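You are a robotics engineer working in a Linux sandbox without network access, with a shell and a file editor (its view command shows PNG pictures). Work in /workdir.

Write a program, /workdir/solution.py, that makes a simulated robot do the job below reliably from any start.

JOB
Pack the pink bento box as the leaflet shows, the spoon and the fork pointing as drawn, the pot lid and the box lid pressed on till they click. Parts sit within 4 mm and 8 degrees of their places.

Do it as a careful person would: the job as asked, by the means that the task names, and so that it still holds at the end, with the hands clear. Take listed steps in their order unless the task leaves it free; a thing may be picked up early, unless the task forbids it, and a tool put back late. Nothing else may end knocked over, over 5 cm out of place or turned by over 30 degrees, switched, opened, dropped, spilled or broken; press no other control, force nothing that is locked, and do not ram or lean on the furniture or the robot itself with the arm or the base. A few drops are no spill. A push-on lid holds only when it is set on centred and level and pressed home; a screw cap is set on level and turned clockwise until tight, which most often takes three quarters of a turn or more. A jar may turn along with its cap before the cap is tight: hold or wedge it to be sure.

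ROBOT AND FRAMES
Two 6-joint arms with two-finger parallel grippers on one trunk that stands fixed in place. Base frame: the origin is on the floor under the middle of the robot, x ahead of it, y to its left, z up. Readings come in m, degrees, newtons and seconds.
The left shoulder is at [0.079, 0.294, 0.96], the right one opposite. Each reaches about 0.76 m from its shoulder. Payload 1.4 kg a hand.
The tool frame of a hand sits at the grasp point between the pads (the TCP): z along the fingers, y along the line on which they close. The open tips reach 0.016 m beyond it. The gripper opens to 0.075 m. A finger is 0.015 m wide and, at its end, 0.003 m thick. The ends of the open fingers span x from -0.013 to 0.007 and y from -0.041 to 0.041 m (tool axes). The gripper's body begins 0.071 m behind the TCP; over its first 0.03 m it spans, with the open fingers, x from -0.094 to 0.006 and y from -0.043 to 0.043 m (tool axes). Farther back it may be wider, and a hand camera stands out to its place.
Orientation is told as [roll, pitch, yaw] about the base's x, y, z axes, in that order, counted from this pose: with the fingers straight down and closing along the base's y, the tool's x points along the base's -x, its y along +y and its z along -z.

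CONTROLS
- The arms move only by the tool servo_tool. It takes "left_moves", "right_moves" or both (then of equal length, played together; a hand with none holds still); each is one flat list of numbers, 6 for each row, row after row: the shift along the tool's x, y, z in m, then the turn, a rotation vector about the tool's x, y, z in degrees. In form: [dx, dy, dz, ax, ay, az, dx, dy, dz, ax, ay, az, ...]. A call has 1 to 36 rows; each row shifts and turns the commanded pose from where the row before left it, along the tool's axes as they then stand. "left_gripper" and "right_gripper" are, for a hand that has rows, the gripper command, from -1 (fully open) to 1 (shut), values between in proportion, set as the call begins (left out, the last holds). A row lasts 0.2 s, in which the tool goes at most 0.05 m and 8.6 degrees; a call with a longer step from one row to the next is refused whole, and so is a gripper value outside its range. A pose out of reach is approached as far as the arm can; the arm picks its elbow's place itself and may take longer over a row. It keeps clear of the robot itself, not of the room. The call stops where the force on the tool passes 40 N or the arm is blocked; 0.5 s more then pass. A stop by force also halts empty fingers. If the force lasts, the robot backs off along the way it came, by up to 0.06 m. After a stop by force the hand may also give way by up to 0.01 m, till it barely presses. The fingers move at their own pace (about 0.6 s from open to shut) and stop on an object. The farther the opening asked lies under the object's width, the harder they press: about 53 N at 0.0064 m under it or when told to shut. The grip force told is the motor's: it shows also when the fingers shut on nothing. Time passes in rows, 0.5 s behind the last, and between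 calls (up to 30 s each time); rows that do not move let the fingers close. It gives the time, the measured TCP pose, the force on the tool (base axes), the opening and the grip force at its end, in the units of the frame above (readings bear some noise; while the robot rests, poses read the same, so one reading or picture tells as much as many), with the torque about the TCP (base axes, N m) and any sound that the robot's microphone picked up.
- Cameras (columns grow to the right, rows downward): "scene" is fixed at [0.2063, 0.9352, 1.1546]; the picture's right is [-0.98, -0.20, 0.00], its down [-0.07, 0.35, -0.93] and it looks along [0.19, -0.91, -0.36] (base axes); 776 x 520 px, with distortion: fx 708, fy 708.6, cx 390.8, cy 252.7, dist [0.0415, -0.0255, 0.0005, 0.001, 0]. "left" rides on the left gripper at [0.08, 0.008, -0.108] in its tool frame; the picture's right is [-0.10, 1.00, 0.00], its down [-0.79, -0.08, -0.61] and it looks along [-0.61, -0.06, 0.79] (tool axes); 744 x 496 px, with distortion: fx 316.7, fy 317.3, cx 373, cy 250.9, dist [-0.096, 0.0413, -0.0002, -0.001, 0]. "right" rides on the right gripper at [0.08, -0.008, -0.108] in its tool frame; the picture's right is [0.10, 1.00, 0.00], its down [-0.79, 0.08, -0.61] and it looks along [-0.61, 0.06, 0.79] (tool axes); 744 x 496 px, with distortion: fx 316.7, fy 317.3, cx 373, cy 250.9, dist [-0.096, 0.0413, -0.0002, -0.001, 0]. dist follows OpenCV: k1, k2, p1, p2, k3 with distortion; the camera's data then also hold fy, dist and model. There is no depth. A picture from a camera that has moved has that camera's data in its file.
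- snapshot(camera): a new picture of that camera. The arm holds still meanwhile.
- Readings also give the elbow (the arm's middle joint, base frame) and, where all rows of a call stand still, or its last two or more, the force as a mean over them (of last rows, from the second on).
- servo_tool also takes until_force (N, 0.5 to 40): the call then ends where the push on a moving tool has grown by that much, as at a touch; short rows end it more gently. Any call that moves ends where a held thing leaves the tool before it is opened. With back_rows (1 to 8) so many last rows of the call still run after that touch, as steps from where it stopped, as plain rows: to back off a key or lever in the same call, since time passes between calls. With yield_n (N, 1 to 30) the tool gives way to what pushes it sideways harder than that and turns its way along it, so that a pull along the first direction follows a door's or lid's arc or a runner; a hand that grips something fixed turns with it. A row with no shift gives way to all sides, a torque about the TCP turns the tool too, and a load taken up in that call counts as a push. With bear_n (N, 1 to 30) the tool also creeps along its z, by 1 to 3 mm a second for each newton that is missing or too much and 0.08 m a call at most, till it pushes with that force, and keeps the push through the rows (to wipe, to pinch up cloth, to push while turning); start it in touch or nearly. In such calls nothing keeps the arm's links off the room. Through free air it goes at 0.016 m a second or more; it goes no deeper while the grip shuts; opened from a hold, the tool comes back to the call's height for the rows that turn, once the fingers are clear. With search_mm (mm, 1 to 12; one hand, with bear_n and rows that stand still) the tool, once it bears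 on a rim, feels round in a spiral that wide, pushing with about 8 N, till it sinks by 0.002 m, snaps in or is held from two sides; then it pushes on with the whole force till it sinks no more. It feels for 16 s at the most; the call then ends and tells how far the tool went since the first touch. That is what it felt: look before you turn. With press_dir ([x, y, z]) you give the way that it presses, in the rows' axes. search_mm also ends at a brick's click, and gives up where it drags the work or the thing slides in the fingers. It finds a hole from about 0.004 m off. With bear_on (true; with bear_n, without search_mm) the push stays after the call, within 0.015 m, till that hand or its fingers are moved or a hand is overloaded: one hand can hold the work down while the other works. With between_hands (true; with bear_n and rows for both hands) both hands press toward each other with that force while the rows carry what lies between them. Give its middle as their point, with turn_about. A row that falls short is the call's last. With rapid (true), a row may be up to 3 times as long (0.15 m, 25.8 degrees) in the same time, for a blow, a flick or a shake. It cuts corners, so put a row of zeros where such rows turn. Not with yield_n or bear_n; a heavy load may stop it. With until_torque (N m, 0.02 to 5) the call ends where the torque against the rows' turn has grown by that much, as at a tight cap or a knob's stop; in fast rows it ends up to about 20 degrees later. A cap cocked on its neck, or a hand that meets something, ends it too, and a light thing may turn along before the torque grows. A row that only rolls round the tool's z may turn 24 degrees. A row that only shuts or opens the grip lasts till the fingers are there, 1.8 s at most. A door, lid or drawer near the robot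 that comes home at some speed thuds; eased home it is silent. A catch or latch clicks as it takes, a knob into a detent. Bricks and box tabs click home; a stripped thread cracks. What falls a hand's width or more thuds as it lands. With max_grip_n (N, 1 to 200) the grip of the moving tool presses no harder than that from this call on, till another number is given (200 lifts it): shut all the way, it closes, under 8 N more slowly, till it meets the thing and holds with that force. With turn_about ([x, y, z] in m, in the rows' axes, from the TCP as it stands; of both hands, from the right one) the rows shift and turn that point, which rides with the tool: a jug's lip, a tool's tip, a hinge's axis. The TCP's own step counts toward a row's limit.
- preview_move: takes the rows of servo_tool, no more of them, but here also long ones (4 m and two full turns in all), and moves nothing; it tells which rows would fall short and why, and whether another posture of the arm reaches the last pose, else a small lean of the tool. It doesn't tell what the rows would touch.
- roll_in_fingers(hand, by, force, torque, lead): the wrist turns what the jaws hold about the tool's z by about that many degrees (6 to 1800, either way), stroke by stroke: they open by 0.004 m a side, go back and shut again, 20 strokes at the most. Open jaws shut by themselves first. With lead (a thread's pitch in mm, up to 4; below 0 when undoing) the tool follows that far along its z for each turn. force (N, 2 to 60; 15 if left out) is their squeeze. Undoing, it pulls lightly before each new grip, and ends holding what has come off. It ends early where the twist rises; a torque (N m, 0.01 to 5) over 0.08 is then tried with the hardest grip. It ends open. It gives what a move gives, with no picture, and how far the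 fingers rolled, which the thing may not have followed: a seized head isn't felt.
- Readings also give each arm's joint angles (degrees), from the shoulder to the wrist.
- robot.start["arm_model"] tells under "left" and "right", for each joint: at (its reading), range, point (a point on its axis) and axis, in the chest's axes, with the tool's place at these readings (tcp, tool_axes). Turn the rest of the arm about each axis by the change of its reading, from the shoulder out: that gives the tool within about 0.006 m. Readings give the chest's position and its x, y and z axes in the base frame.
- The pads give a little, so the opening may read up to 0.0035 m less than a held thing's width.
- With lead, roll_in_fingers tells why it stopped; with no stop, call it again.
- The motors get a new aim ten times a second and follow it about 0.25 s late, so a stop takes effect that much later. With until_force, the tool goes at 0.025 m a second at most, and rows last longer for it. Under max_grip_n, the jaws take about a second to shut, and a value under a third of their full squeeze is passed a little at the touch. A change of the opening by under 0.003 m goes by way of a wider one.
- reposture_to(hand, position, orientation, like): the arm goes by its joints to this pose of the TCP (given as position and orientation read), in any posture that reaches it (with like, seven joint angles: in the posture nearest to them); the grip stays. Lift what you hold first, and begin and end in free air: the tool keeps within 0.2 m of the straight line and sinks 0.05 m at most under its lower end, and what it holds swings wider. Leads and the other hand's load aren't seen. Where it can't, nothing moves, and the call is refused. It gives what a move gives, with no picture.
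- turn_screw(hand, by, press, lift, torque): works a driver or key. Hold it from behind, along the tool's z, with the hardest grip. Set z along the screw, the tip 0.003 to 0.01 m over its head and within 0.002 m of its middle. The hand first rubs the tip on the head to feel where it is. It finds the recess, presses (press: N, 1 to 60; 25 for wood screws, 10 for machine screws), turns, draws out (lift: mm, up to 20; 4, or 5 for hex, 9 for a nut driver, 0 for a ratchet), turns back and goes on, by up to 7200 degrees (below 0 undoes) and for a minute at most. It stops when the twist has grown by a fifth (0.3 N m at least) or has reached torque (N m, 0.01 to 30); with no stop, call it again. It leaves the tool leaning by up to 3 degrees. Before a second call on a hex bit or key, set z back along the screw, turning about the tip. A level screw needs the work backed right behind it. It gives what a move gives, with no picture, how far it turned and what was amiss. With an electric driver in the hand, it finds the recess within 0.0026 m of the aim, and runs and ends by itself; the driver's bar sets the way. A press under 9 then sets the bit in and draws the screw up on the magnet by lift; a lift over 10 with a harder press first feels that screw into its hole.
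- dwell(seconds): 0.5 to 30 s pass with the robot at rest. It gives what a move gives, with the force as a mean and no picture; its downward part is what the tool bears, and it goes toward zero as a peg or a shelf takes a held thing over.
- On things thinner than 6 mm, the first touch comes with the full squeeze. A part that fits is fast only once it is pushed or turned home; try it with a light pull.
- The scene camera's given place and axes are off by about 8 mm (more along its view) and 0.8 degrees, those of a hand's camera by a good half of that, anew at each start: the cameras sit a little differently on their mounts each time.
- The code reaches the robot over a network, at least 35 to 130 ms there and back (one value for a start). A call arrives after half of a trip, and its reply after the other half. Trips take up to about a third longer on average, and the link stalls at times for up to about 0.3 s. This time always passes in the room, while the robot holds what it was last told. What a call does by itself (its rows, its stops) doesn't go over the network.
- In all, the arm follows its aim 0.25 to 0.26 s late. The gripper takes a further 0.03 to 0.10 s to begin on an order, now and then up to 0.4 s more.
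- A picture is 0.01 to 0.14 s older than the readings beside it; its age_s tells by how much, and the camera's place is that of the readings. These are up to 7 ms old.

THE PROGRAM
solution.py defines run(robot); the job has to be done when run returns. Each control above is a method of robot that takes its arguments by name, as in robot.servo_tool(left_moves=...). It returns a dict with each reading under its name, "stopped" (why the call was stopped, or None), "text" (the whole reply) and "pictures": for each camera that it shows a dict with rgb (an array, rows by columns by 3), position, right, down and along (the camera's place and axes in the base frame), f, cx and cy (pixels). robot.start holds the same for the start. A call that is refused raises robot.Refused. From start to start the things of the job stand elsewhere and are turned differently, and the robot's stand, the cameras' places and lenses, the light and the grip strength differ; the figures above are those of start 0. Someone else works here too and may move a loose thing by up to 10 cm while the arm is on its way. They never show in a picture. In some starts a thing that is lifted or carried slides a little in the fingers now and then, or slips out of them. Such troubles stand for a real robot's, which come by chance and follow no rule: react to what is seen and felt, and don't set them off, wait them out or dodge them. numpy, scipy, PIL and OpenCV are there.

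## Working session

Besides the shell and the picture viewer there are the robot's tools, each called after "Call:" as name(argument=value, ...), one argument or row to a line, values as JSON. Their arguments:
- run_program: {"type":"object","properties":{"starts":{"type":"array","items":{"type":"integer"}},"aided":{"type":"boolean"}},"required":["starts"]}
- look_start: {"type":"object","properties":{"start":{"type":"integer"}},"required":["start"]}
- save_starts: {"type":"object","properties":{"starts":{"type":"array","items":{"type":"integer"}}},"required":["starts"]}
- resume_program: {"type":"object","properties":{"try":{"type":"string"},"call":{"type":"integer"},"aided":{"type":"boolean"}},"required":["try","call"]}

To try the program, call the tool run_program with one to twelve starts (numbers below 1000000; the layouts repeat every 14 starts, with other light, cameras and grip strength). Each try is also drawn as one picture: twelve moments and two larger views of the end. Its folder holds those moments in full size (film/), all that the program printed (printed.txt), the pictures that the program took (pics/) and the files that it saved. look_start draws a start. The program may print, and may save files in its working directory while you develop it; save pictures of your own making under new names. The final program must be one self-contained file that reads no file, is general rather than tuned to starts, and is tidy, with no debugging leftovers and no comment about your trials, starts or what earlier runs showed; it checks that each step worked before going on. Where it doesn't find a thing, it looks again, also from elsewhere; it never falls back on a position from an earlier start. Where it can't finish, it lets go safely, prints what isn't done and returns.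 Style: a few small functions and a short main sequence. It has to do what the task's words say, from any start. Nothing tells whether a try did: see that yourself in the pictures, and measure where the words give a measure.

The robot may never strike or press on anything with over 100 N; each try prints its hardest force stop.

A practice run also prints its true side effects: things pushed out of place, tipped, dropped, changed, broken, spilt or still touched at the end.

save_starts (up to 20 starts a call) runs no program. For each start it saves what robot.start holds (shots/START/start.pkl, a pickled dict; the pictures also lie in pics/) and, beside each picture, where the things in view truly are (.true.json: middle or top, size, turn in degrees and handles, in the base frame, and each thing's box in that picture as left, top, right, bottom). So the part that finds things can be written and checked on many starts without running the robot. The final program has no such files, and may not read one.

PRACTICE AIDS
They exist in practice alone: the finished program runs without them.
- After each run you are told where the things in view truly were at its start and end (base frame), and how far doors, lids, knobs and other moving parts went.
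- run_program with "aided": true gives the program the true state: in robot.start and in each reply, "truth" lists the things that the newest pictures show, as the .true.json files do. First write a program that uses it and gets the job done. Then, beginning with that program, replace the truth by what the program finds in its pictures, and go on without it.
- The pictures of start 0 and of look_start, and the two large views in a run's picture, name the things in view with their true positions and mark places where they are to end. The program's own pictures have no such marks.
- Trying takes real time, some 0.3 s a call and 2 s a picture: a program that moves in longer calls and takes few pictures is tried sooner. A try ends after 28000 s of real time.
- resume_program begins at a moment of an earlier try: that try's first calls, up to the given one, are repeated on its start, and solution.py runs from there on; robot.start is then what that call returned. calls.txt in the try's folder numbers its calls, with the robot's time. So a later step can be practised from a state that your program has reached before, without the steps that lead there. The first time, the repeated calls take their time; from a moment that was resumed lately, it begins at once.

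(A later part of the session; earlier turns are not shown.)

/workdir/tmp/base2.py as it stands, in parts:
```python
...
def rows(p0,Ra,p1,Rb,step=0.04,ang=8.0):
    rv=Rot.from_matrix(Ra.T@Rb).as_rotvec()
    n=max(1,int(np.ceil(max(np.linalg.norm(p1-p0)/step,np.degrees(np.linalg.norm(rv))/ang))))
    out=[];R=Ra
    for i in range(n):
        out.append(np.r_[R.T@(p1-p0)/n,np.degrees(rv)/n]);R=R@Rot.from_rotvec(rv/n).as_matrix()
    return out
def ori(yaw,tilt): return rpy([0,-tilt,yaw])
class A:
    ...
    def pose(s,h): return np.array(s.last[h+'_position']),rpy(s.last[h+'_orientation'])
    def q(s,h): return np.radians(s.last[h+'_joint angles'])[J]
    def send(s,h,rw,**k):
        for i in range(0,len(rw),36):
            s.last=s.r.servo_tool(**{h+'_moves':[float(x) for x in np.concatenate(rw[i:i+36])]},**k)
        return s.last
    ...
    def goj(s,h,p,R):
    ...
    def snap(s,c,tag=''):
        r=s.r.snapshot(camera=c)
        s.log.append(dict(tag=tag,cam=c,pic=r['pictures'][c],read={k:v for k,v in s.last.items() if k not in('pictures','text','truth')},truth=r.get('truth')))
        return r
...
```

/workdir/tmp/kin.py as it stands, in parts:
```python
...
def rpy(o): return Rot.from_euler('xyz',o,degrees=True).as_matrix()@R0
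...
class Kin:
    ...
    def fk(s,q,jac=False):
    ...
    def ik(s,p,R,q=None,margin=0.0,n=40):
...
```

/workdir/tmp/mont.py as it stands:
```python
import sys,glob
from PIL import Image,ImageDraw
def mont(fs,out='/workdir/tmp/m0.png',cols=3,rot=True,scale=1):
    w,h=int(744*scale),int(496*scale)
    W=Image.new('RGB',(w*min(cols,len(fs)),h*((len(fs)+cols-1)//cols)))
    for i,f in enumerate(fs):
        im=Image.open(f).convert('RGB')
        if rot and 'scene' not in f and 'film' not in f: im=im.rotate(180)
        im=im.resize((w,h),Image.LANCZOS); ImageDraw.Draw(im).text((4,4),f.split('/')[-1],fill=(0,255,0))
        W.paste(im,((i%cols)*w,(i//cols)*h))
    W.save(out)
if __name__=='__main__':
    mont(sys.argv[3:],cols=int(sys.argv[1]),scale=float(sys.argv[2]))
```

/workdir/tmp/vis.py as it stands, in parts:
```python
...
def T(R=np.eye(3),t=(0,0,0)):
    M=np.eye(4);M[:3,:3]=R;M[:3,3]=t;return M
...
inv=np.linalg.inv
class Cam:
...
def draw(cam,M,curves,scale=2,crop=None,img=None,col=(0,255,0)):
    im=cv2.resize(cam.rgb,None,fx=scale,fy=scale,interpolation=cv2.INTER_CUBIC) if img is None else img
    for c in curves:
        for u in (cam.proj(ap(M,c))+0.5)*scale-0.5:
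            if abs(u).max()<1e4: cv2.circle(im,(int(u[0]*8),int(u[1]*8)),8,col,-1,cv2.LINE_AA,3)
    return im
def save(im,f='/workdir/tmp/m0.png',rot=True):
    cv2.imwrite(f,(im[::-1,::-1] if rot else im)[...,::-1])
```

View /workdir/tmp/m0.png

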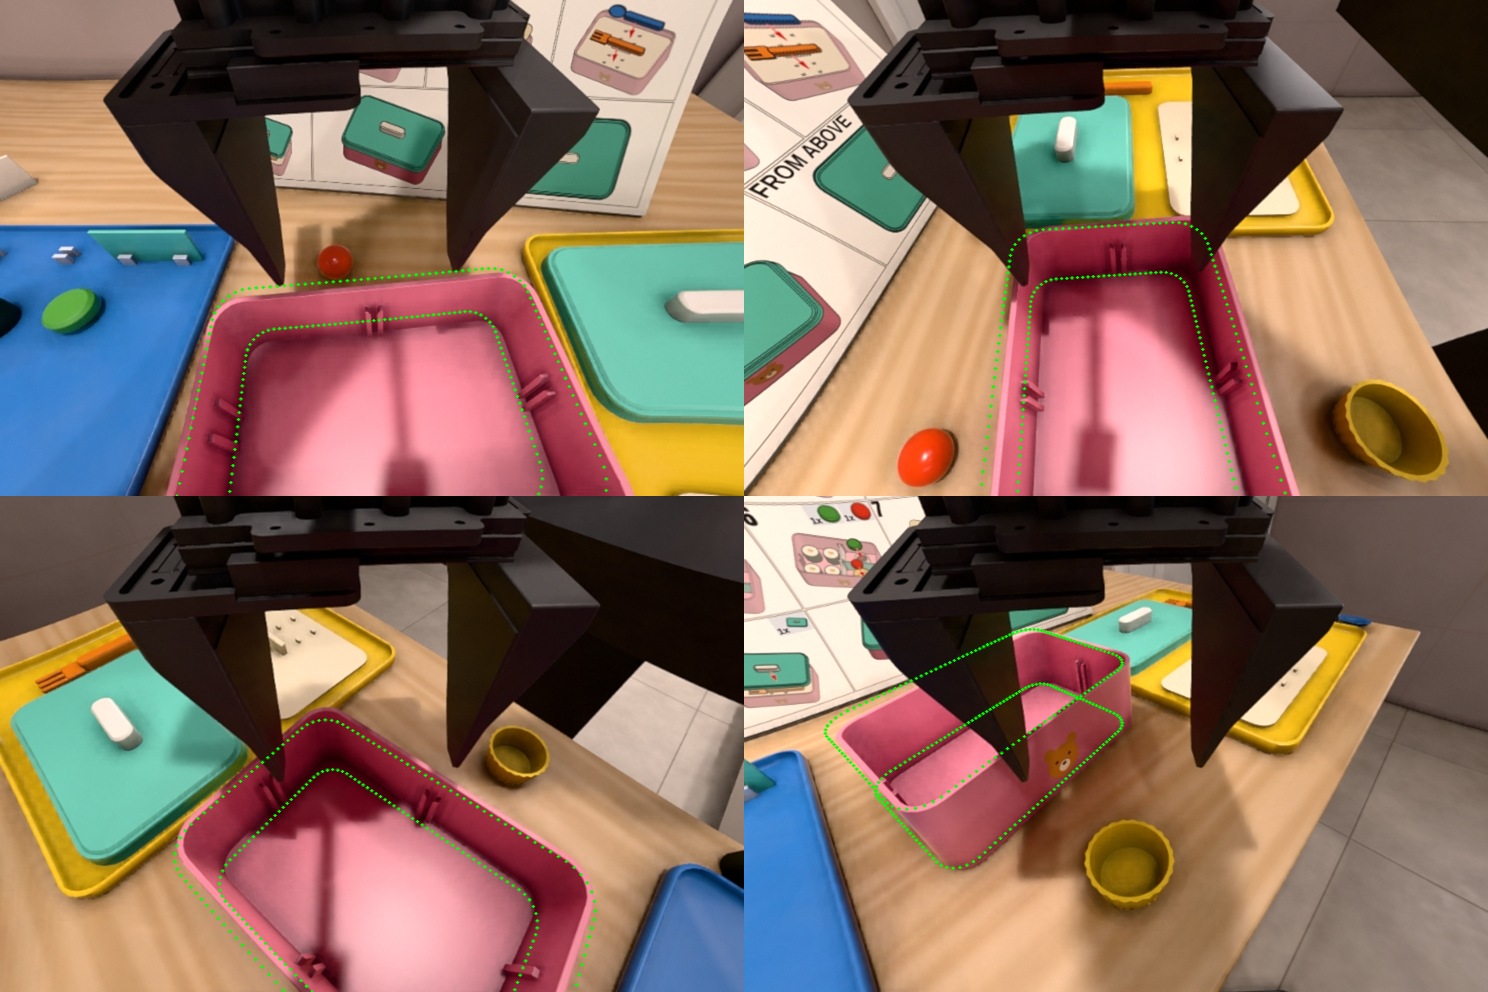

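```bash
cd /workdir; cat > tmp/t.py <<'E'
import sys;sys.path.insert(0,'tmp')
from vis import *
L=pickle.load(open('runs/006_start13/log.pkl','rb'))
a=L[6]['pic']['rgb'][::-1,::-1][60:310,130:640]
a=(255*(a/255.)**0.55).astype(np.uint8)
a=cv2.resize(a,None,fx=3,fy=3,interpolation=cv2.INTER_CUBIC)
st=pickle.load(open('shots/2/start.pkl','rb'))
c=Cam(st['pictures']['scene']);M=inv(c.T)@T(rpy(st['left_orientation']),st['left_position'])
c.rgb=(255*(c.rgb/255.)**0.5).astype(np.uint8)
g=np.array([[x,0.04,z] for x in np.arange(-0.1,0.021,0.01) for z in np.arange(-0.074,0.017,0.01)])
b=draw(c,M,[g],4)[300:1100,1400:2930]
save(np.vstack([a,b]),rot=False)
E
python3 tmp/t.py
```

```text
(no output)
```

View /workdir/tmp/m0.png

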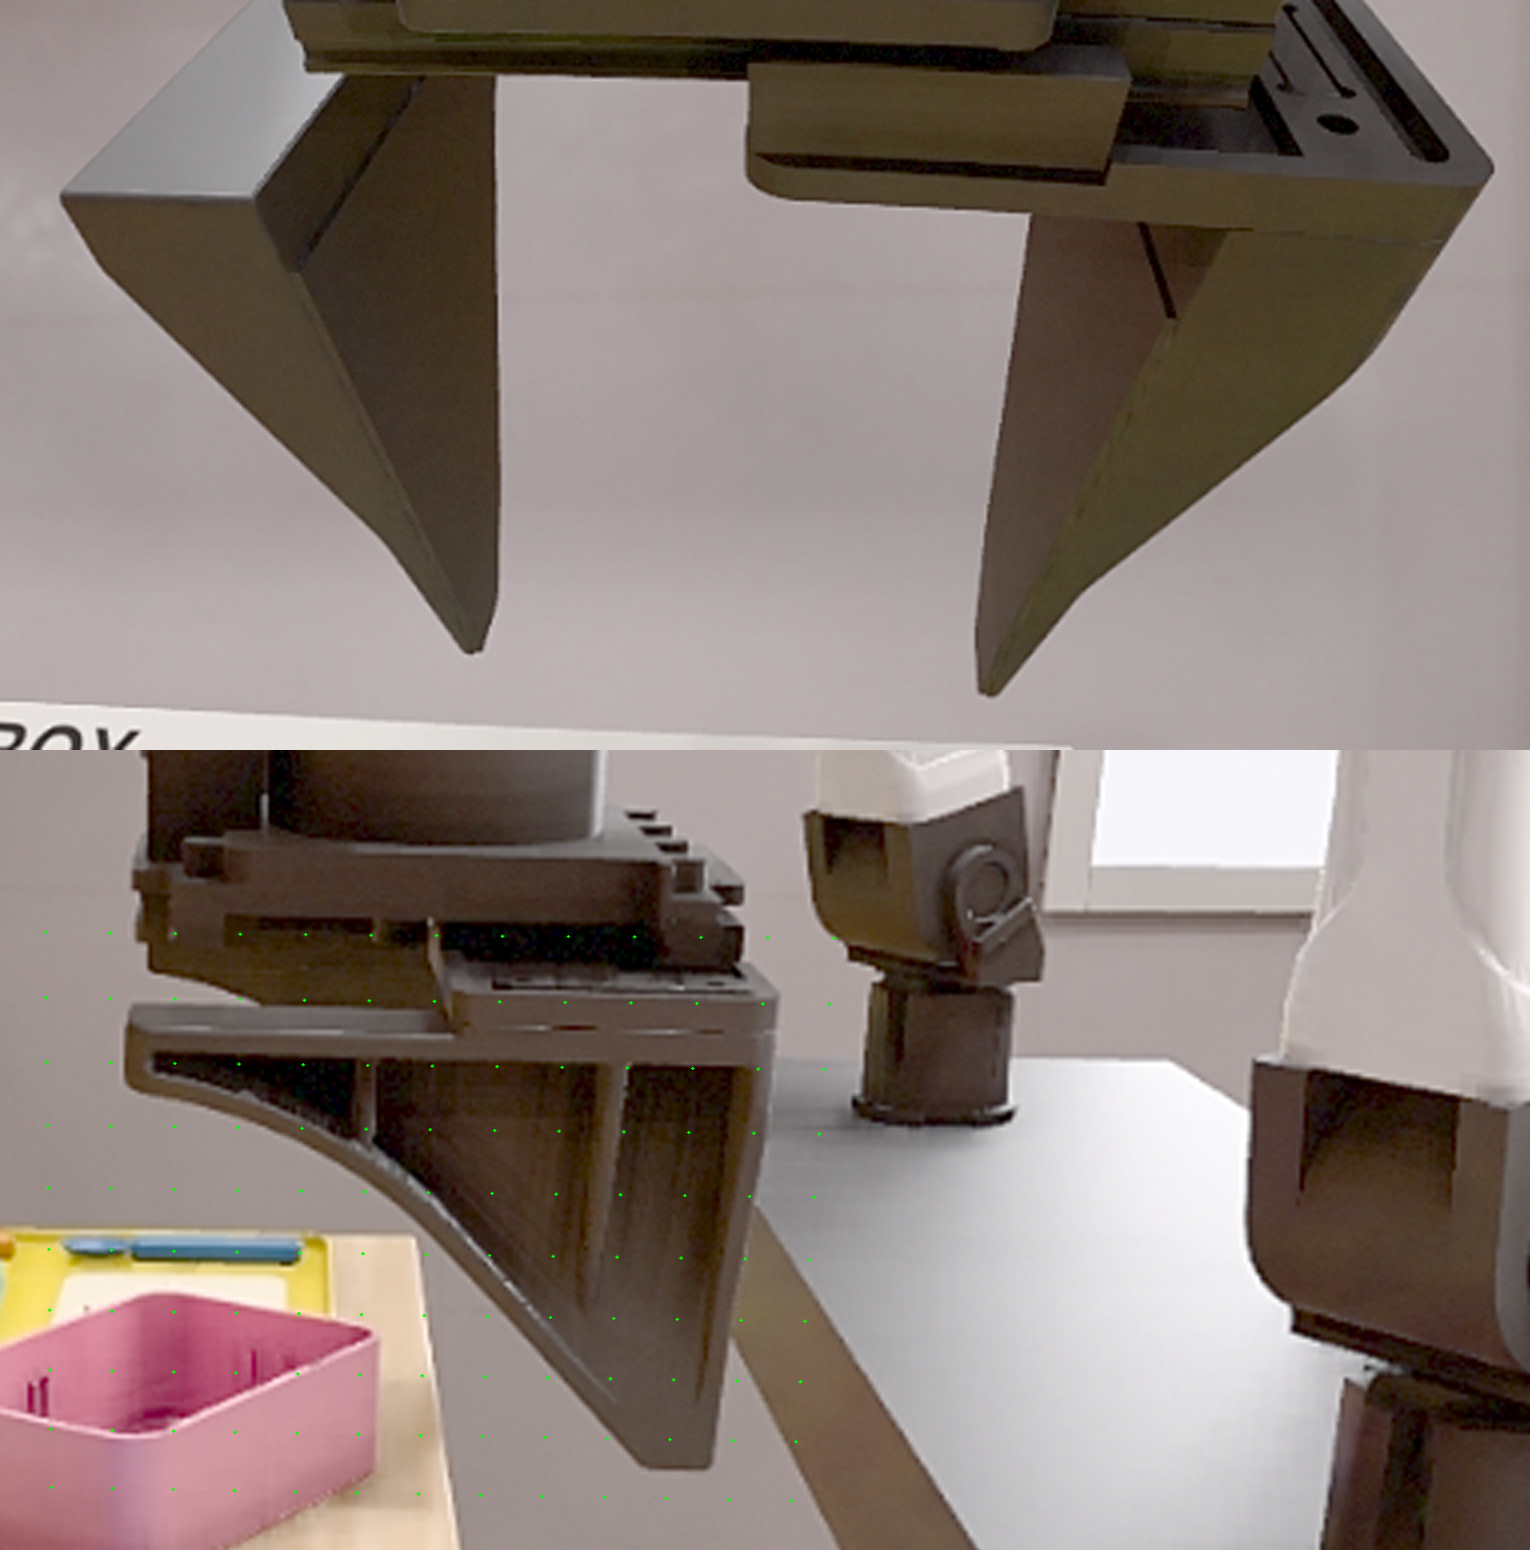

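```bash
cd /workdir; cat tmp/kin.py tmp/base2.py > solution.py; cat >> solution.py <<'E'
def run(robot):
    a=A(robot)
    for h in('left','right'):
        a.goj(h,[0.4,0.3 if h=='left' else -0.35,1.1],ori(0,70))
        for g in (-1,-0.5,0,0.5,0.8,1):
            a.send(h,[np.zeros(6)]*4,**{h+'_gripper':g}); print(g,a.last[h+'_gripper_width'],a.last[h+'_gripper_force']); a.snap(h,'grip')
        a.send(h,[np.zeros(6)]*4,**{h+'_gripper':-1})
    h='left'
    a.goj(h,[0.40,0.06,0.87],ori(-40,15))
    p0,Rc=a.pose(h); cmd=np.zeros(3)
    def step(ds,tag,pic=False,n0=0):
        nonlocal cmd
        a.send(h,[np.r_[Rc.T@d,0,0,0] for d in ds]+[np.zeros(6)]*n0); cmd=cmd+np.sum(ds,0)
        p,R=a.pose(h)
        print(tag,'cmd',(cmd*1e3).round(1),'got',((p-p0)*1e3).round(1),'rot',np.degrees(Rot.from_matrix(R@Rc.T).as_rotvec()).round(1),a.last[h+'_contact_force'],a.last['time'])
        if pic: a.snap(h,tag)
    for ax in range(3):
        e=np.eye(3)[ax]
        for s in [2]*4+[-2]*8+[2]*4: step([e*s*1e-3],'ax%d'%ax,pic=(ax==1))
    def dither(A=0.012,k=0.72,n=9):
        pts=[np.zeros(3)]+[A*k**i*(-1)**i*np.array([0.6,0.6,0.6]) for i in range(n)]+[np.zeros(3)]
        return list(np.diff(pts,axis=0))
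    for d in ([0,0,0],[0.003,0,0],[0,0.003,0],[0,0,0.003],[-0.003,-0.003,-0.003],[0,0,0]):
        step([np.array(d,float)]+dither(),'dither',True)
    for i in range(2): step([np.zeros(3)],'wait',n0=10)
    a.save()
E
```

```text
(no output)
```

Call:
run_program(
  starts=[13],
  aided=true,
)

```text
start 13: the program ran to its end; ended at 91 s after 107 calls; force stops 0; side effects: none; picture: runs/007_start13/film.png
truly, at the start (base frame, m): pink bento box middle [0.422, 0.026, 0.774], turned -83.0 degrees; long white divider middle [0.601, 0.452, 0.763], turned 152.0 degrees; short teal divider middle [0.536, 0.217, 0.767], turned -90.0 degrees; rice roll middle [0.387, 0.464, 0.759], turned 159.0 degrees; rice roll middle [0.348, 0.393, 0.763], turned -73.0 degrees; rice roll middle [0.251, 0.196, 0.759], turned -48.0 degrees; rice roll middle [0.473, 0.317, 0.763], turned 8.0 degrees; yellow fluted cup middle [0.288, 0.039, 0.756], turned -121.0 degrees; cherry tomato middle [0.53, 0.064, 0.757], turned -35.0 degrees; white sauce pot middle [0.507, 0.383, 0.759], turned 22.0 degrees; cream cutlery deck middle [0.341, -0.196, 0.757], turned -88.0 degrees; blue baby spoon middle [0.336, -0.387, 0.751], turned 1.0 degrees; orange baby fork middle [0.492, -0.316, 0.755], turned -178.0 degrees; green pot lid middle [0.482, 0.255, 0.757], turned 175.0 degrees; teal bento lid middle [0.487, -0.19, 0.762], turned -88.0 degrees; yellow tray middle [0.415, -0.221, 0.751], turned -88.0 degrees
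truly, at the end (base frame, m): pink bento box middle [0.422, 0.026, 0.774], turned -83.0 degrees; long white divider middle [0.601, 0.452, 0.763], turned 152.0 degrees; short teal divider middle [0.536, 0.217, 0.767], turned -90.0 degrees; rice roll middle [0.387, 0.464, 0.759], turned 159.0 degrees; rice roll middle [0.348, 0.393, 0.763], turned -73.0 degrees; rice roll middle [0.251, 0.196, 0.759], turned -48.0 degrees; rice roll middle [0.473, 0.317, 0.763], turned 8.0 degrees; yellow fluted cup middle [0.288, 0.039, 0.756], turned -121.0 degrees; cherry tomato middle [0.53, 0.064, 0.757], turned -35.0 degrees; white sauce pot middle [0.507, 0.383, 0.759], turned 22.0 degrees; cream cutlery deck middle [0.341, -0.196, 0.757], turned -88.0 degrees; blue baby spoon middle [0.336, -0.387, 0.751], turned 1.0 degrees; orange baby fork middle [0.492, -0.316, 0.755], turned -178.0 degrees; green pot lid middle [0.482, 0.255, 0.757], turned 175.0 degrees; teal bento lid middle [0.487, -0.19, 0.762], turned -88.0 degrees; blue tray middle [0.421, 0.285, 0.752], turned -90.0 degrees
ax1 cmd [ 0. -8.  0.] got [  2.6 -10.6  -1.3] rot [ 0.1 -0.1 -0.9] [-1.4, 1.2, -0.6] 52.8
ax1 cmd [ 0. -6.  0.] got [  2.5 -10.3  -1.2] rot [ 0.1 -0.1 -0.9] [-0.6, 2.2, -0.8] 53.6
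ax1 cmd [ 0. -4.  0.] got [ 3.1 -9.4 -1. ] rot [ 0.1 -0.1 -0.8] [0.1, -0.2, 0.3] 54.4
ax1 cmd [ 0. -2.  0.] got [ 2.7 -8.7 -1.5] rot [ 0.1  0.2 -0.8] [1.0, -0.1, 0.3] 55.2
ax1 cmd [0. 0. 0.] got [ 2.5 -7.3 -2.6] rot [ 0.2  0.2 -0.7] [0.1, -2.0, 0.9] 56.0
ax2 cmd [0. 0. 2.] got [ 2.5 -7.2 -2.5] rot [ 0.2  0.2 -0.7] [-0.1, -0.6, -0.7] 56.9
ax2 cmd [0. 0. 4.] got [ 1.4 -6.3 -2.3] rot [ 0.4  0.5 -0.7] [0.5, -0.6, 0.2] 57.6
ax2 cmd [0. 0. 6.] got [ 0.3 -5.4 -2. ] rot [ 0.6  0.8 -0.6] [0.7, -1.2, -1.2] 58.4
ax2 cmd [0. 0. 8.] got [ 0.5 -5.3 -0.9] rot [ 0.7  0.9 -0.6] [-0.7, 0.5, 0.5] 59.1
ax2 cmd [0. 0. 6.] got [ 0.6 -5.2 -0.9] rot [ 0.7  0.9 -0.6] [0.6, -0.1, -0.4] 59.9
ax2 cmd [0. 0. 4.] got [ 0.9 -5.4 -1. ] rot [ 0.6  0.8 -0.6] [0.8, 0.1, 0.4] 60.6
ax2 cmd [0. 0. 2.] got [ 1.9 -6.4 -0.9] rot [ 0.4  0.5 -0.6] [-0.6, 0.1, 0.1] 61.4
ax2 cmd [0. 0. 0.] got [ 1.2 -6.  -3.1] rot [ 0.4  0.5 -0.6] [0.1, -0.5, 0.3] 62.1
ax2 cmd [ 0.  0. -2.] got [ 2.1 -6.5 -3.3] rot [ 0.3  0.3 -0.6] [0.3, -0.5, 0.5] 62.9
ax2 cmd [ 0.  0. -4.] got [ 2.  -5.9 -5.4] rot [ 0.3  0.4 -0.6] [0.1, -0.5, 0.3] 63.6
ax2 cmd [ 0.  0. -6.] got [ 2.  -6.2 -6.2] rot [ 0.3  0.3 -0.6] [0.4, -0.8, 0.4] 64.4
ax2 cmd [ 0.  0. -8.] got [ 1.8 -6.  -7.4] rot [ 0.2  0.2 -0.6] [0.8, -0.3, -1.1] 65.2
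ax2 cmd [ 0.  0. -6.] got [ 1.9 -6.  -7.3] rot [ 0.2  0.2 -0.6] [0.6, -0.7, 0.8] 65.9
ax2 cmd [ 0.  0. -4.] got [ 1.6 -6.2 -7.1] rot [ 0.2  0.2 -0.6] [-0.7, -0.8, 0.3] 66.7
ax2 cmd [ 0.  0. -2.] got [ 1.6 -5.6 -7.2] rot [ 0.3  0.3 -0.6] [-0.7, -0.1, 0.4] 67.5
ax2 cmd [0. 0. 0.] got [ 0.  -4.8 -7.1] rot [ 0.5  0.6 -0.6] [-0.6, 0.3, -1.0] 68.2
dither cmd [-0. -0. -0.] got [ 1.6 -3.5 -4.8] rot [ 0.6  0.6 -0.7] [0.4, -0.1, 0.6] 71.0
dither cmd [ 3. -0. -0.] got [ 6.  -3.7 -1.7] rot [ 0.3  0.  -0.5] [-1.4, 1.0, 0.5] 73.8
dither cmd [ 3.  3. -0.] got [ 4.9 -0.1 -4.9] rot [ 0.5  0.5 -0.6] [1.4, -0.7, -0.2] 76.6
dither cmd [3. 3. 3.] got [ 4.5 -0.1 -2.5] rot [ 0.6  0.6 -0.7] [-0.8, -0.8, -0.8] 79.4
dither cmd [ 0.  0. -0.] got [ 1.3 -3.8 -5.5] rot [ 0.5  0.6 -0.7] [0.8, -2.0, 0.1] 82.2
dither cmd [-0. -0. -0.] got [ 1.3 -2.9 -6.4] rot [ 0.6  0.7 -0.6] [0.2, -0.1, 0.2] 85.0
wait cmd [-0. -0. -0.] got [ 1.3 -2.9 -6.4] rot [ 0.5  0.6 -0.6] [-0.8, 0.2, -0.6] 87.8
wait cmd [-0. -0. -0.] got [ 1.2 -3.2 -6.3] rot [ 0.5  0.6 -0.7] [-0.8, 0.2, 0.0] 90.6
```

```bash
cd /workdir; head -44 runs/007_start13/printed.txt; python3 tmp/mont.py 3 0.7 $(ls runs/007_start13/pics/*.png | tail -n +4 | head -6)
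```

```text
goj left [0.4 0.3 1.1] [  0. -70.   0.] -> [0.3991, 0.3028, 1.1001] [0.5, -69.6, -0.5] [2.2, 0.1, 0.7] None 2.8
-1 0.075 0.0
-0.5 0.0559 0.1
0 0.0379 0.0
0.5 0.0191 0.0
0.8 0.0081 0.0
1 0.0001 41.0
goj right [ 0.4  -0.35  1.1 ] [  0. -70.   0.] -> [0.3991, -0.3529, 1.1014] [-1.6, -69.6, 0.9] [0.6, 0.5, 0.4] None 16.9
-1 0.075 0.1
-0.5 0.056 0.1
0 0.0378 0.0
0.5 0.0191 0.2
0.8 0.0081 0.0
1 0.0 40.8
goj left [0.4  0.06 0.87] [  0. -15. -40.] -> [0.4025, 0.0622, 0.8756] [0.2, -16.2, -39.1] [-2.8, 0.9, -0.4] None 30.9
ax0 cmd [2. 0. 0.] got [ 2.1 -1.9 -0.9] rot [ 0.1  0.1 -0.1] [-2.3, 1.5, -0.7] 31.6
ax0 cmd [4. 0. 0.] got [ 4.8 -2.9 -0.5] rot [ 0.1 -0.1 -0.2] [-1.6, 1.1, -0.6] 32.4
ax0 cmd [6. 0. 0.] got [ 7.3 -3.6 -0.7] rot [ 0.1 -0.1 -0.2] [-1.4, 1.4, -1.0] 33.1
ax0 cmd [8. 0. 0.] got [ 8.4 -4.4 -1.1] rot [ 0.1 -0.1 -0.3] [-3.2, 1.2, -0.3] 33.9
ax0 cmd [6. 0. 0.] got [ 8.3 -4.4 -0.9] rot [ 0.1 -0.1 -0.3] [0.0, 0.9, -0.5] 34.6
ax0 cmd [4. 0. 0.] got [ 7.8 -5.  -0.5] rot [ 0.1 -0.1 -0.3] [1.9, -1.1, 0.8] 35.4
ax0 cmd [2. 0. 0.] got [ 6.6 -4.8 -2. ] rot [ 0.3  0.2 -0.5] [1.1, -0.9, -0.6] 36.1
ax0 cmd [0. 0. 0.] got [ 3.8 -2.9 -4.4] rot [ 0.6  0.6 -0.5] [1.4, -0.7, 0.1] 36.9
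ax0 cmd [-2.  0.  0.] got [ 0.9 -2.8 -6.8] rot [ 0.8  0.9 -0.6] [2.4, -0.7, -0.1] 37.7
ax0 cmd [-4.  0.  0.] got [-1.8 -2.6 -8.1] rot [ 1.   1.  -0.8] [2.3, -1.4, 0.2] 38.4
ax0 cmd [-6.  0.  0.] got [-3.5 -2.6 -8.1] rot [ 1.   1.2 -0.8] [2.8, -1.7, -0.2] 39.2
ax0 cmd [-8.  0.  0.] got [-5.2 -3.4 -8.5] rot [ 1.   1.2 -0.9] [3.2, -1.9, 0.1] 39.9
ax0 cmd [-6.  0.  0.] got [-5.1 -3.3 -8.7] rot [ 1.   1.2 -0.9] [0.9, 0.0, -1.4] 40.7
ax0 cmd [-4.  0.  0.] got [-4.4 -2.4 -8.8] rot [ 1.   1.2 -0.8] [-1.1, 0.6, -1.1] 41.4
ax0 cmd [-2.  0.  0.] got [-2.1 -2.6 -7.3] rot [ 0.8  0.9 -0.7] [-2.4, 1.2, -1.0] 42.2
ax0 cmd [0. 0. 0.] got [ 0.6 -4.6 -4.2] rot [ 0.4  0.5 -0.7] [-1.4, 1.6, -1.7] 43.0
ax1 cmd [0. 2. 0.] got [ 0.7 -4.5 -4.2] rot [ 0.4  0.5 -0.6] [-0.5, -0.3, -0.1] 43.7
ax1 cmd [0. 4. 0.] got [ 1.8 -3.2 -4.2] rot [ 0.5  0.4 -0.5] [0.2, -0.9, -0.7] 44.5
ax1 cmd [0. 6. 0.] got [ 1.7 -0.9 -5. ] rot [ 0.6  0.6 -0.4] [0.7, -0.4, -0.2] 45.3
ax1 cmd [0. 8. 0.] got [ 0.2  1.6 -7.1] rot [ 0.8  0.9 -0.4] [1.6, -0.8, -0.5] 46.2
ax1 cmd [0. 6. 0.] got [ 0.1  1.5 -7.3] rot [ 0.9  0.9 -0.4] [0.3, -1.4, -0.5] 47.0
ax1 cmd [0. 4. 0.] got [ 0.1  1.4 -7.2] rot [ 0.9  0.9 -0.4] [-0.1, -0.6, -0.3] 47.9
ax1 cmd [0. 2. 0.] got [ 0.4  0.1 -6.8] rot [ 0.8  0.8 -0.5] [-0.5, 2.1, -1.0] 48.7
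ax1 cmd [0. 0. 0.] got [ 0.5 -1.4 -5.7] rot [ 0.6  0.6 -0.7] [-1.0, 1.0, -0.3] 49.5
ax1 cmd [ 0. -2.  0.] got [ 2.5 -3.8 -3.3] rot [ 0.4  0.2 -0.7] [-0.8, 0.7, 1.2] 50.3
ax1 cmd [ 0. -4.  0.] got [ 2.7 -6.8 -1.1] rot [ 0.1  0.  -0.9] [-0.2, 0.9, -0.1] 51.1
ax1 cmd [ 0. -6.  0.] got [ 3.3 -9.2 -1.1] rot [ 0.1 -0.1 -0.9] [-0.9, 1.2, -0.2] 52.0
ax1 cmd [ 0. -8.  0.] got [  2.6 -10.6  -1.3] rot [ 0.1 -0.1 -0.9] [-1.4, 1.2, -0.6] 52.8
ax1 cmd [ 0. -6.  0.] got [  2.5 -10.3  -1.2] rot [ 0.1 -0.1 -0.9] [-0.6, 2.2, -0.8] 53.6
```

View /workdir/tmp/m0.png

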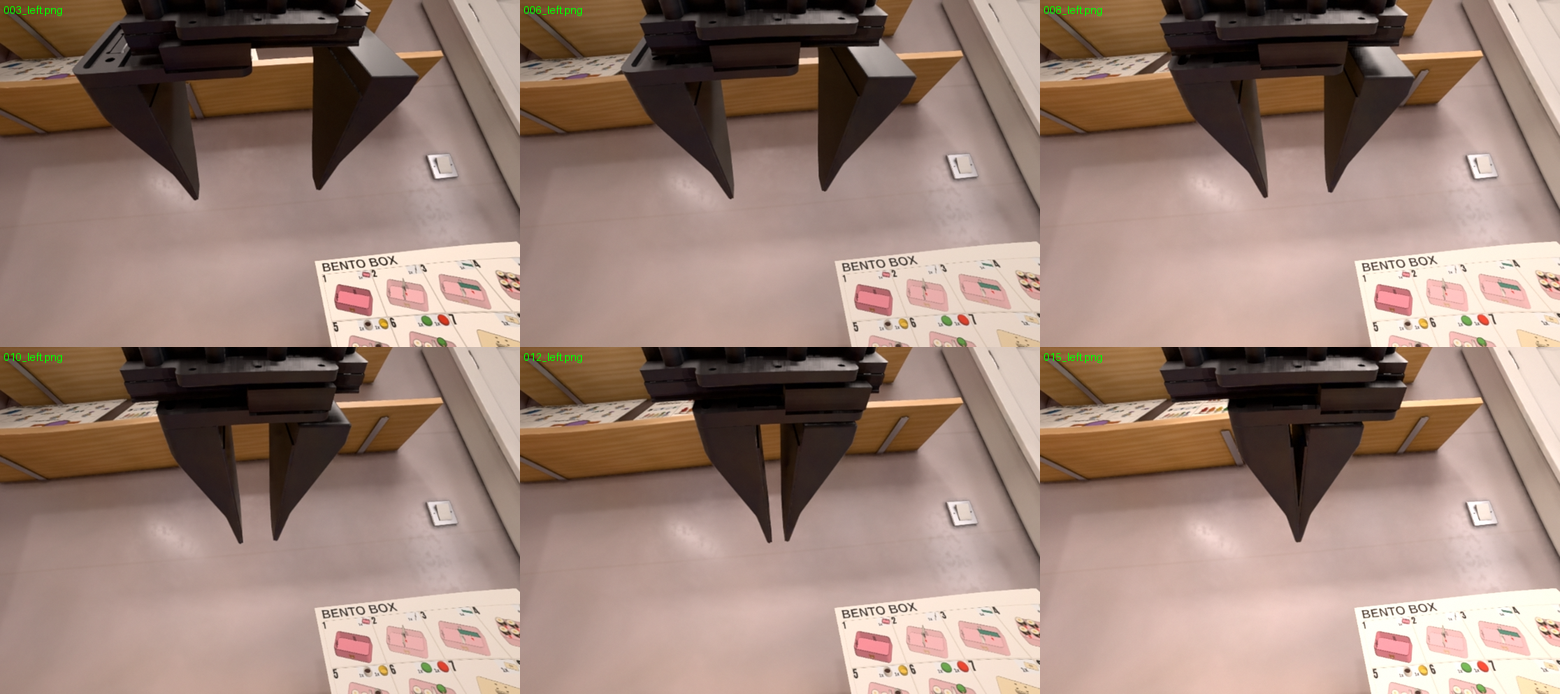

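Call:
save_starts(
  starts=[14,15,16,17,18,19,20,21,22,23,24,25,26,27,28,29,30,31,32,33],
)

```text
shots/14: start.pkl, pics/000_scene.true.json, pics/000_right.true.json, pics/000_left.true.json
shots/15: start.pkl, pics/000_scene.true.json, pics/000_right.true.json, pics/000_left.true.json
shots/16: start.pkl, pics/000_scene.true.json, pics/000_right.true.json, pics/000_left.true.json
shots/17: start.pkl, pics/000_scene.true.json, pics/000_right.true.json, pics/000_left.true.json
shots/18: start.pkl, pics/000_scene.true.json, pics/000_right.true.json, pics/000_left.true.json
shots/19: start.pkl, pics/000_scene.true.json, pics/000_right.true.json, pics/000_left.true.json
shots/20: start.pkl, pics/000_scene.true.json, pics/000_right.true.json, pics/000_left.true.json
shots/21: start.pkl, pics/000_scene.true.json, pics/000_right.true.json, pics/000_left.true.json
shots/22: start.pkl, pics/000_scene.true.json, pics/000_right.true.json, pics/000_left.true.json
shots/23: start.pkl, pics/000_scene.true.json, pics/000_right.true.json, pics/000_left.true.json
shots/24: start.pkl, pics/000_scene.true.json, pics/000_right.true.json, pics/000_left.true.json
shots/25: start.pkl, pics/000_scene.true.json, pics/000_right.true.json, pics/000_left.true.json
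shots/26: start.pkl, pics/000_scene.true.json, pics/000_right.true.json, pics/000_left.true.json
shots/27: start.pkl, pics/000_scene.true.json, pics/000_right.true.json, pics/000_left.true.json
shots/28: start.pkl, pics/000_scene.true.json, pics/000_right.true.json, pics/000_left.true.json
shots/29: start.pkl, pics/000_scene.true.json, pics/000_right.true.json, pics/000_left.true.json
shots/30: start.pkl, pics/000_scene.true.json, pics/000_right.true.json, pics/000_left.true.json
shots/31: start.pkl, pics/000_scene.true.json, pics/000_right.true.json, pics/000_left.true.json
shots/32: start.pkl, pics/000_scene.true.json, pics/000_right.true.json, pics/000_left.true.json
shots/33: start.pkl, pics/000_scene.true.json, pics/000_right.true.json, pics/000_left.true.json
```

```bash
cd /workdir; cat tmp/kin.py tmp/base2.py > solution.py; cat >> solution.py <<'E'
def run(robot):
    a=A(robot); out=[]
    for h,p,R in (('left',[0.38,0.10,0.90],ori(-40,15)),('left',[0.58,0.35,0.87],ori(0,35)),('right',[0.38,-0.15,0.88],ori(60,5))):
        a.goj(h,p,R);K=a.K[h]
        def meas(): return K.ik(*a.pose(h),a.q(h))[0]
        q0=meas();qc=q0.copy();print(h,np.degrees(q0).round(1))
        sg=np.array([1,1,-1,1,1,1.])*np.array([1,1,1,2,2,2])
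        for d in [1.5,-0.25,-0.25,-0.25,-0.25,-0.25,-0.25,-0.25,-0.25,-0.25,-0.25,0.25,0.25,0.25,0.25,0.25,0.25,0.25,0.25,0.05,0.05,0.05,0.05,-3,3]:
            q1=qc+np.radians(d)*sg
            rw=rows(*K.fk(qc),*K.fk(q1),0.005,1);qc=q1
            a.send(h,rw+[np.zeros(6)])
            print(d,np.degrees(qc-q0).round(2),np.degrees(meas()-q0).round(2),'lag',np.degrees(qc-meas()).round(2))
E
```

```text
(no output)
```

Call:
run_program(
  starts=[0,5],
)

```text
start 0: the program ran to its end; ended at 94 s after 78 calls; force stops 0; side effects: none; picture: runs/009_start0/film.png
truly, at the start (base frame, m): pink bento box middle [0.475, -0.067, 0.774], turned 86.0 degrees; long white divider middle [0.444, 0.418, 0.763], turned -107.0 degrees; short teal divider middle [0.586, 0.117, 0.767], turned -90.0 degrees; rice roll middle [0.534, 0.285, 0.763], turned -167.0 degrees; rice roll middle [0.342, 0.008, 0.759], turned -5.0 degrees; rice roll middle [0.458, 0.294, 0.763], turned 10.0 degrees; rice roll middle [0.365, 0.384, 0.759], turned -59.0 degrees; yellow fluted cup middle [0.601, -0.126, 0.756], turned 22.0 degrees; cherry tomato middle [0.506, 0.129, 0.761], turned -4.0 degrees; white sauce pot middle [0.638, 0.232, 0.755], turned 171.0 degrees; cream cutlery deck middle [0.398, -0.317, 0.757], turned -90.0 degrees; blue baby spoon middle [0.343, -0.1, 0.751], turned -99.0 degrees; orange baby fork middle [0.544, -0.443, 0.755], turned -180.0 degrees; green pot lid middle [0.628, -0.002, 0.753], turned 130.0 degrees; teal bento lid middle [0.544, -0.317, 0.762], turned -90.0 degrees; blue tray middle [0.471, 0.185, 0.752], turned -90.0 degrees
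truly, at the end (base frame, m): pink bento box middle [0.475, -0.067, 0.774], turned 86.0 degrees; long white divider middle [0.444, 0.418, 0.763], turned -107.0 degrees; short teal divider middle [0.586, 0.117, 0.767], turned -90.0 degrees; rice roll middle [0.534, 0.285, 0.763], turned -167.0 degrees; rice roll middle [0.342, 0.008, 0.759], turned -5.0 degrees; rice roll middle [0.458, 0.294, 0.763], turned 10.0 degrees; rice roll middle [0.365, 0.384, 0.759], turned -59.0 degrees; yellow fluted cup middle [0.601, -0.126, 0.756], turned 22.0 degrees; cherry tomato middle [0.506, 0.129, 0.761], turned -4.0 degrees; white sauce pot middle [0.638, 0.232, 0.755], turned 171.0 degrees; cream cutlery deck middle [0.398, -0.317, 0.757], turned -90.0 degrees; blue baby spoon middle [0.343, -0.1, 0.751], turned -99.0 degrees; orange baby fork middle [0.544, -0.443, 0.755], turned -180.0 degrees; green pot lid middle [0.628, -0.002, 0.753], turned 130.0 degrees; teal bento lid middle [0.544, -0.317, 0.762], turned -90.0 degrees; blue tray middle [0.471, 0.185, 0.752], turned -90.0 degrees
.2   0.03 -0.1 ]
-0.25 [ 0.5  0.5 -0.5  1.   1.   1. ] [ 1.02  1.67 -1.84  1.18  1.05  1.08] lag [-0.52 -1.17  1.34 -0.18 -0.05 -0.08]
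-0.25 [ 0.25  0.25 -0.25  0.5   0.5   0.5 ] [ 0.83  1.69 -1.58  0.75  0.7   0.59] lag [-0.58 -1.44  1.33 -0.25 -0.2  -0.09]
-0.25 [-0. -0. -0.  0.  0. -0.] [ 0.6   1.54 -1.1   0.03  0.19  0.18] lag [-0.6  -1.54  1.1  -0.03 -0.19 -0.18]
-0.25 [-0.25 -0.25  0.25 -0.5  -0.5  -0.5 ] [ 0.16  1.32 -0.83 -0.37 -0.56 -0.44] lag [-0.41 -1.57  1.08 -0.13  0.06 -0.06]
-0.25 [-0.5 -0.5  0.5 -1.  -1.  -1. ] [ 0.02  1.28 -0.78 -0.49 -0.93 -0.98] lag [-0.52 -1.78  1.28 -0.51 -0.07 -0.02]
-0.25 [-0.75 -0.75  0.75 -1.5  -1.5  -1.5 ] [-0.24  0.94 -0.5  -1.39 -1.47 -1.28] lag [-0.51 -1.69  1.25 -0.11 -0.03 -0.22]
-0.25 [-1. -1.  1. -2. -2. -2.] [-0.36  0.8  -0.42 -1.55 -1.67 -1.69] lag [-0.64 -1.8   1.42 -0.45 -0.33 -0.31]
0.25 [-0.75 -0.75  0.75 -1.5  -1.5  -1.5 ] [-0.36  0.77 -0.36 -1.59 -1.67 -1.69] lag [-0.39 -1.52  1.11  0.09  0.17  0.19]
0.25 [-0.5 -0.5  0.5 -1.  -1.  -1. ] [-0.23  0.77 -0.29 -1.59 -1.59 -1.36] lag [-0.27 -1.27  0.79  0.59  0.59  0.36]
0.25 [-0.25 -0.25  0.25 -0.5  -0.5  -0.5 ] [-0.11  0.83 -0.28 -1.22 -1.36 -0.98] lag [-0.14 -1.08  0.53  0.72  0.86  0.48]
0.25 [-0. -0. -0.  0.  0. -0.] [ 0.15  0.92 -0.48 -0.66 -0.77 -0.44] lag [-0.15 -0.92  0.48  0.66  0.77  0.44]
0.25 [ 0.25  0.25 -0.25  0.5   0.5   0.5 ] [ 0.4   0.82 -0.4  -0.41 -0.22  0.1 ] lag [-0.15 -0.57  0.15  0.91  0.72  0.4 ]
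0.25 [ 0.5  0.5 -0.5  1.   1.   1. ] [ 0.62  0.91 -1.14  0.6   0.17  0.6 ] lag [-0.12 -0.41  0.64  0.4   0.83  0.4 ]
0.25 [ 0.75  0.75 -0.75  1.5   1.5   1.5 ] [ 0.79  1.02 -1.26  0.97  0.54  1.06] lag [-0.04 -0.27  0.51  0.53  0.96  0.44]
0.25 [ 1.  1. -1.  2.  2.  2.] [ 1.01  1.1  -1.32  1.3   1.13  1.56] lag [-0.01 -0.1   0.32  0.7   0.87  0.44]
0.05 [ 1.05  1.05 -1.05  2.1   2.1   2.1 ] [ 1.03  0.97 -1.14  1.12  1.16  1.49] lag [0.02 0.08 0.09 0.98 0.94 0.61]
0.05 [ 1.1  1.1 -1.1  2.2  2.2  2.2] [ 1.27  1.32 -1.42  1.33  1.46  1.63] lag [-0.17 -0.22  0.32  0.87  0.74  0.57]
0.05 [ 1.15  1.15 -1.15  2.3   2.3   2.3 ] [ 1.29  1.33 -1.43  1.33  1.46  1.64] lag [-0.14 -0.18  0.28  0.97  0.84  0.66]
0.05 [ 1.2  1.2 -1.2  2.4  2.4  2.4] [ 1.29  1.33 -1.43  1.33  1.46  1.64] lag [-0.09 -0.13  0.23  1.07  0.94  0.76]
-3 [-1.8 -1.8  1.8 -3.6 -3.6 -3.6] [-1.22 -0.14  0.57 -3.47 -3.36 -3.3 ] lag [-0.58 -1.66  1.23 -0.13 -0.24 -0.3 ]
3 [ 1.2  1.2 -1.2  2.4  2.4  2.4] [ 1.23  1.22 -1.43  1.62  1.56  1.58] lag [-0.03 -0.02  0.23  0.78  0.84  0.82]

start 5: the program ran to its end; ended at 94 s after 78 calls; force stops 0; side effects: none; picture: runs/009_start5/film.png
truly, at the start (base frame, m): pink bento box middle [0.577, -0.098, 0.774], turned 85.0 degrees; long white divider middle [0.473, 0.227, 0.767], turned 98.0 degrees; short teal divider middle [0.636, 0.117, 0.767], turned -90.0 degrees; rice roll middle [0.417, -0.123, 0.759], turned -88.0 degrees; rice roll middle [0.55, 0.379, 0.759], turned -174.0 degrees; rice roll middle [0.538, 0.192, 0.763], turned 104.0 degrees; rice roll middle [0.401, 0.279, 0.763], turned -15.0 degrees; yellow fluted cup middle [0.697, 0.175, 0.756], turned -135.0 degrees; cherry tomato middle [0.72, 0.257, 0.757], turned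 -133.0 degrees; white sauce pot middle [0.344, 0.075, 0.755], turned 170.0 degrees; cream cutlery deck middle [0.448, -0.317, 0.757], turned -90.0 degrees; blue baby spoon middle [0.448, -0.443, 0.755], turned -180.0 degrees; orange baby fork middle [0.594, -0.443, 0.755], turned -180.0 degrees; green pot lid middle [0.501, 0.071, 0.758], turned -69.0 degrees; teal bento lid middle [0.594, -0.317, 0.762], turned -90.0 degrees; yellow tray middle [0.521, -0.345, 0.751], turned -90.0 degrees
truly, at the end (base frame, m): pink bento box middle [0.577, -0.098, 0.774], turned 85.0 degrees; long white divider middle [0.473, 0.227, 0.767], turned 98.0 degrees; short teal divider middle [0.636, 0.117, 0.767], turned -90.0 degrees; rice roll middle [0.417, -0.123, 0.759], turned -88.0 degrees; rice roll middle [0.55, 0.379, 0.759], turned -174.0 degrees; rice roll middle [0.538, 0.192, 0.763], turned 104.0 degrees; rice roll middle [0.401, 0.279, 0.763], turned -15.0 degrees; yellow fluted cup middle [0.697, 0.175, 0.756], turned -135.0 degrees; cherry tomato middle [0.72, 0.257, 0.757], turned -133.0 degrees; white sauce pot middle [0.344, 0.075, 0.755], turned 170.0 degrees; cream cutlery deck middle [0.448, -0.317, 0.757], turned -90.0 degrees; blue baby spoon middle [0.448, -0.443, 0.755], turned -180.0 degrees; orange baby fork middle [0.594, -0.443, 0.755], turned -180.0 degrees; green pot lid middle [0.501, 0.071, 0.758], turned -69.0 degrees; teal bento lid middle [0.594, -0.317, 0.762], turned -90.0 degrees; blue tray middle [0.521, 0.185, 0.752], turned -90.0 degrees
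.61  1.55] lag [-0.61 -0.89 -0.13  0.09 -0.11 -0.05]
-0.25 [ 0.5  0.5 -0.5  1.   1.   1. ] [ 1.27  1.55 -0.34  0.96  1.08  1.18] lag [-0.77 -1.05 -0.16  0.04 -0.08 -0.18]
-0.25 [ 0.25  0.25 -0.25  0.5   0.5   0.5 ] [ 0.93  1.6  -0.26  0.8   0.56  0.64] lag [-0.68 -1.35  0.01 -0.3  -0.06 -0.14]
-0.25 [-0. -0. -0.  0.  0. -0.] [ 0.82  1.22  0.51 -0.24  0.25  0.15] lag [-0.82 -1.22 -0.51  0.24 -0.25 -0.15]
-0.25 [-0.25 -0.25  0.25 -0.5  -0.5  -0.5 ] [ 0.38  1.25  0.49 -0.24 -0.51 -0.49] lag [-0.63 -1.5  -0.24 -0.26  0.01 -0.01]
-0.25 [-0.5 -0.5  0.5 -1.  -1.  -1. ] [ 0.24  1.13  0.52 -1.02 -0.99 -0.79] lag [-0.74 -1.63 -0.02  0.02 -0.01 -0.21]
-0.25 [-0.75 -0.75  0.75 -1.5  -1.5  -1.5 ] [-0.15  0.81  0.76 -1.42 -1.37 -1.35] lag [-0.6  -1.56 -0.01 -0.08 -0.13 -0.15]
-0.25 [-1. -1.  1. -2. -2. -2.] [-0.28  0.47  1.34 -2.1  -1.59 -1.65] lag [-0.72 -1.47 -0.34  0.1  -0.41 -0.35]
0.25 [-0.75 -0.75  0.75 -1.5  -1.5  -1.5 ] [-0.27  0.45  1.37 -2.11 -1.59 -1.65] lag [-0.48 -1.2  -0.62  0.61  0.09  0.15]
0.25 [-0.5 -0.5  0.5 -1.  -1.  -1. ] [-0.13  0.49  1.31 -1.66 -1.53 -1.63] lag [-0.37 -0.99 -0.81  0.66  0.53  0.63]
0.25 [-0.25 -0.25  0.25 -0.5  -0.5  -0.5 ] [ 0.06  0.5   1.16 -1.1  -1.08 -1.16] lag [-0.31 -0.75 -0.91  0.6   0.58  0.66]
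0.25 [-0. -0. -0.  0.  0. -0.] [ 0.1   0.59  1.01 -0.72 -0.83 -0.83] lag [-0.1  -0.59 -1.01  0.72  0.83  0.83]
0.25 [ 0.25  0.25 -0.25  0.5   0.5   0.5 ] [ 0.46  0.61  0.93 -0.38 -0.35 -0.19] lag [-0.21 -0.36 -1.18  0.88  0.85  0.69]
0.25 [ 0.5  0.5 -0.5  1.   1.   1. ] [0.58 0.56 0.53 0.23 0.15 0.22] lag [-0.08 -0.06 -1.03  0.77  0.85  0.78]
0.25 [ 0.75  0.75 -0.75  1.5   1.5   1.5 ] [0.95 0.67 0.4  1.   0.65 0.76] lag [-0.2   0.08 -1.15  0.5   0.85  0.74]
0.25 [ 1.  1. -1.  2.  2.  2.] [1.24 0.79 0.38 1.13 1.06 1.34] lag [-0.24  0.21 -1.38  0.87  0.94  0.66]
0.05 [ 1.05  1.05 -1.05  2.1   2.1   2.1 ] [1.25 0.8  0.37 1.13 1.06 1.36] lag [-0.2   0.25 -1.42  0.97  1.04  0.74]
0.05 [ 1.1  1.1 -1.1  2.2  2.2  2.2] [1.3  0.78 0.39 1.07 1.14 1.4 ] lag [-0.2   0.32 -1.49  1.13  1.06  0.8 ]
0.05 [ 1.15  1.15 -1.15  2.3   2.3   2.3 ] [1.44 0.93 0.34 1.35 1.49 1.43] lag [-0.29  0.22 -1.49  0.95  0.81  0.87]
0.05 [ 1.2  1.2 -1.2  2.4  2.4  2.4] [1.45 0.94 0.33 1.36 1.49 1.45] lag [-0.25  0.26 -1.53  1.04  0.91  0.95]
-3 [-1.8 -1.8  1.8 -3.6 -3.6 -3.6] [-1.01 -0.29  2.08 -3.67 -3.32 -3.26] lag [-0.79 -1.51 -0.28  0.07 -0.28 -0.34]
3 [ 1.2  1.2 -1.2  2.4  2.4  2.4] [ 1.37  1.3  -0.19  1.69  1.6   1.66] lag [-0.17 -0.1  -1.01  0.71  0.8   0.74]
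```

```bash
cd /workdir; cat > tmp/t.py <<'E'
import sys;sys.path.insert(0,'tmp')
from vis import *
L=pickle.load(open('runs/006_start13/log.pkl','rb'))
def cr(i,x,y,w=40,s=6):
    a=L[i]['pic']['rgb'][::-1,::-1]; a=np.pad(a,((w,w),(w,w),(0,0)))[y:y+2*w,x:x+2*w]
    return cv2.resize(a,None,fx=s,fy=s,interpolation=cv2.INTER_CUBIC)
r1=np.hstack([cr(19,373,320),cr(19,537,390),cr(20,288,395),cr(20,483,378)])
r2=np.hstack([cr(21,315,465),cr(21,520,470),cr(28,365,365),cr(24,382,375)])
r3=np.hstack([cr(23,203,390),cr(26,375,345),cr(25,362,335),cr(11,455,365)])
save(np.vstack([r1,r2,r3]),rot=False)
E
python3 tmp/t.py
```

```text
(no output)
```

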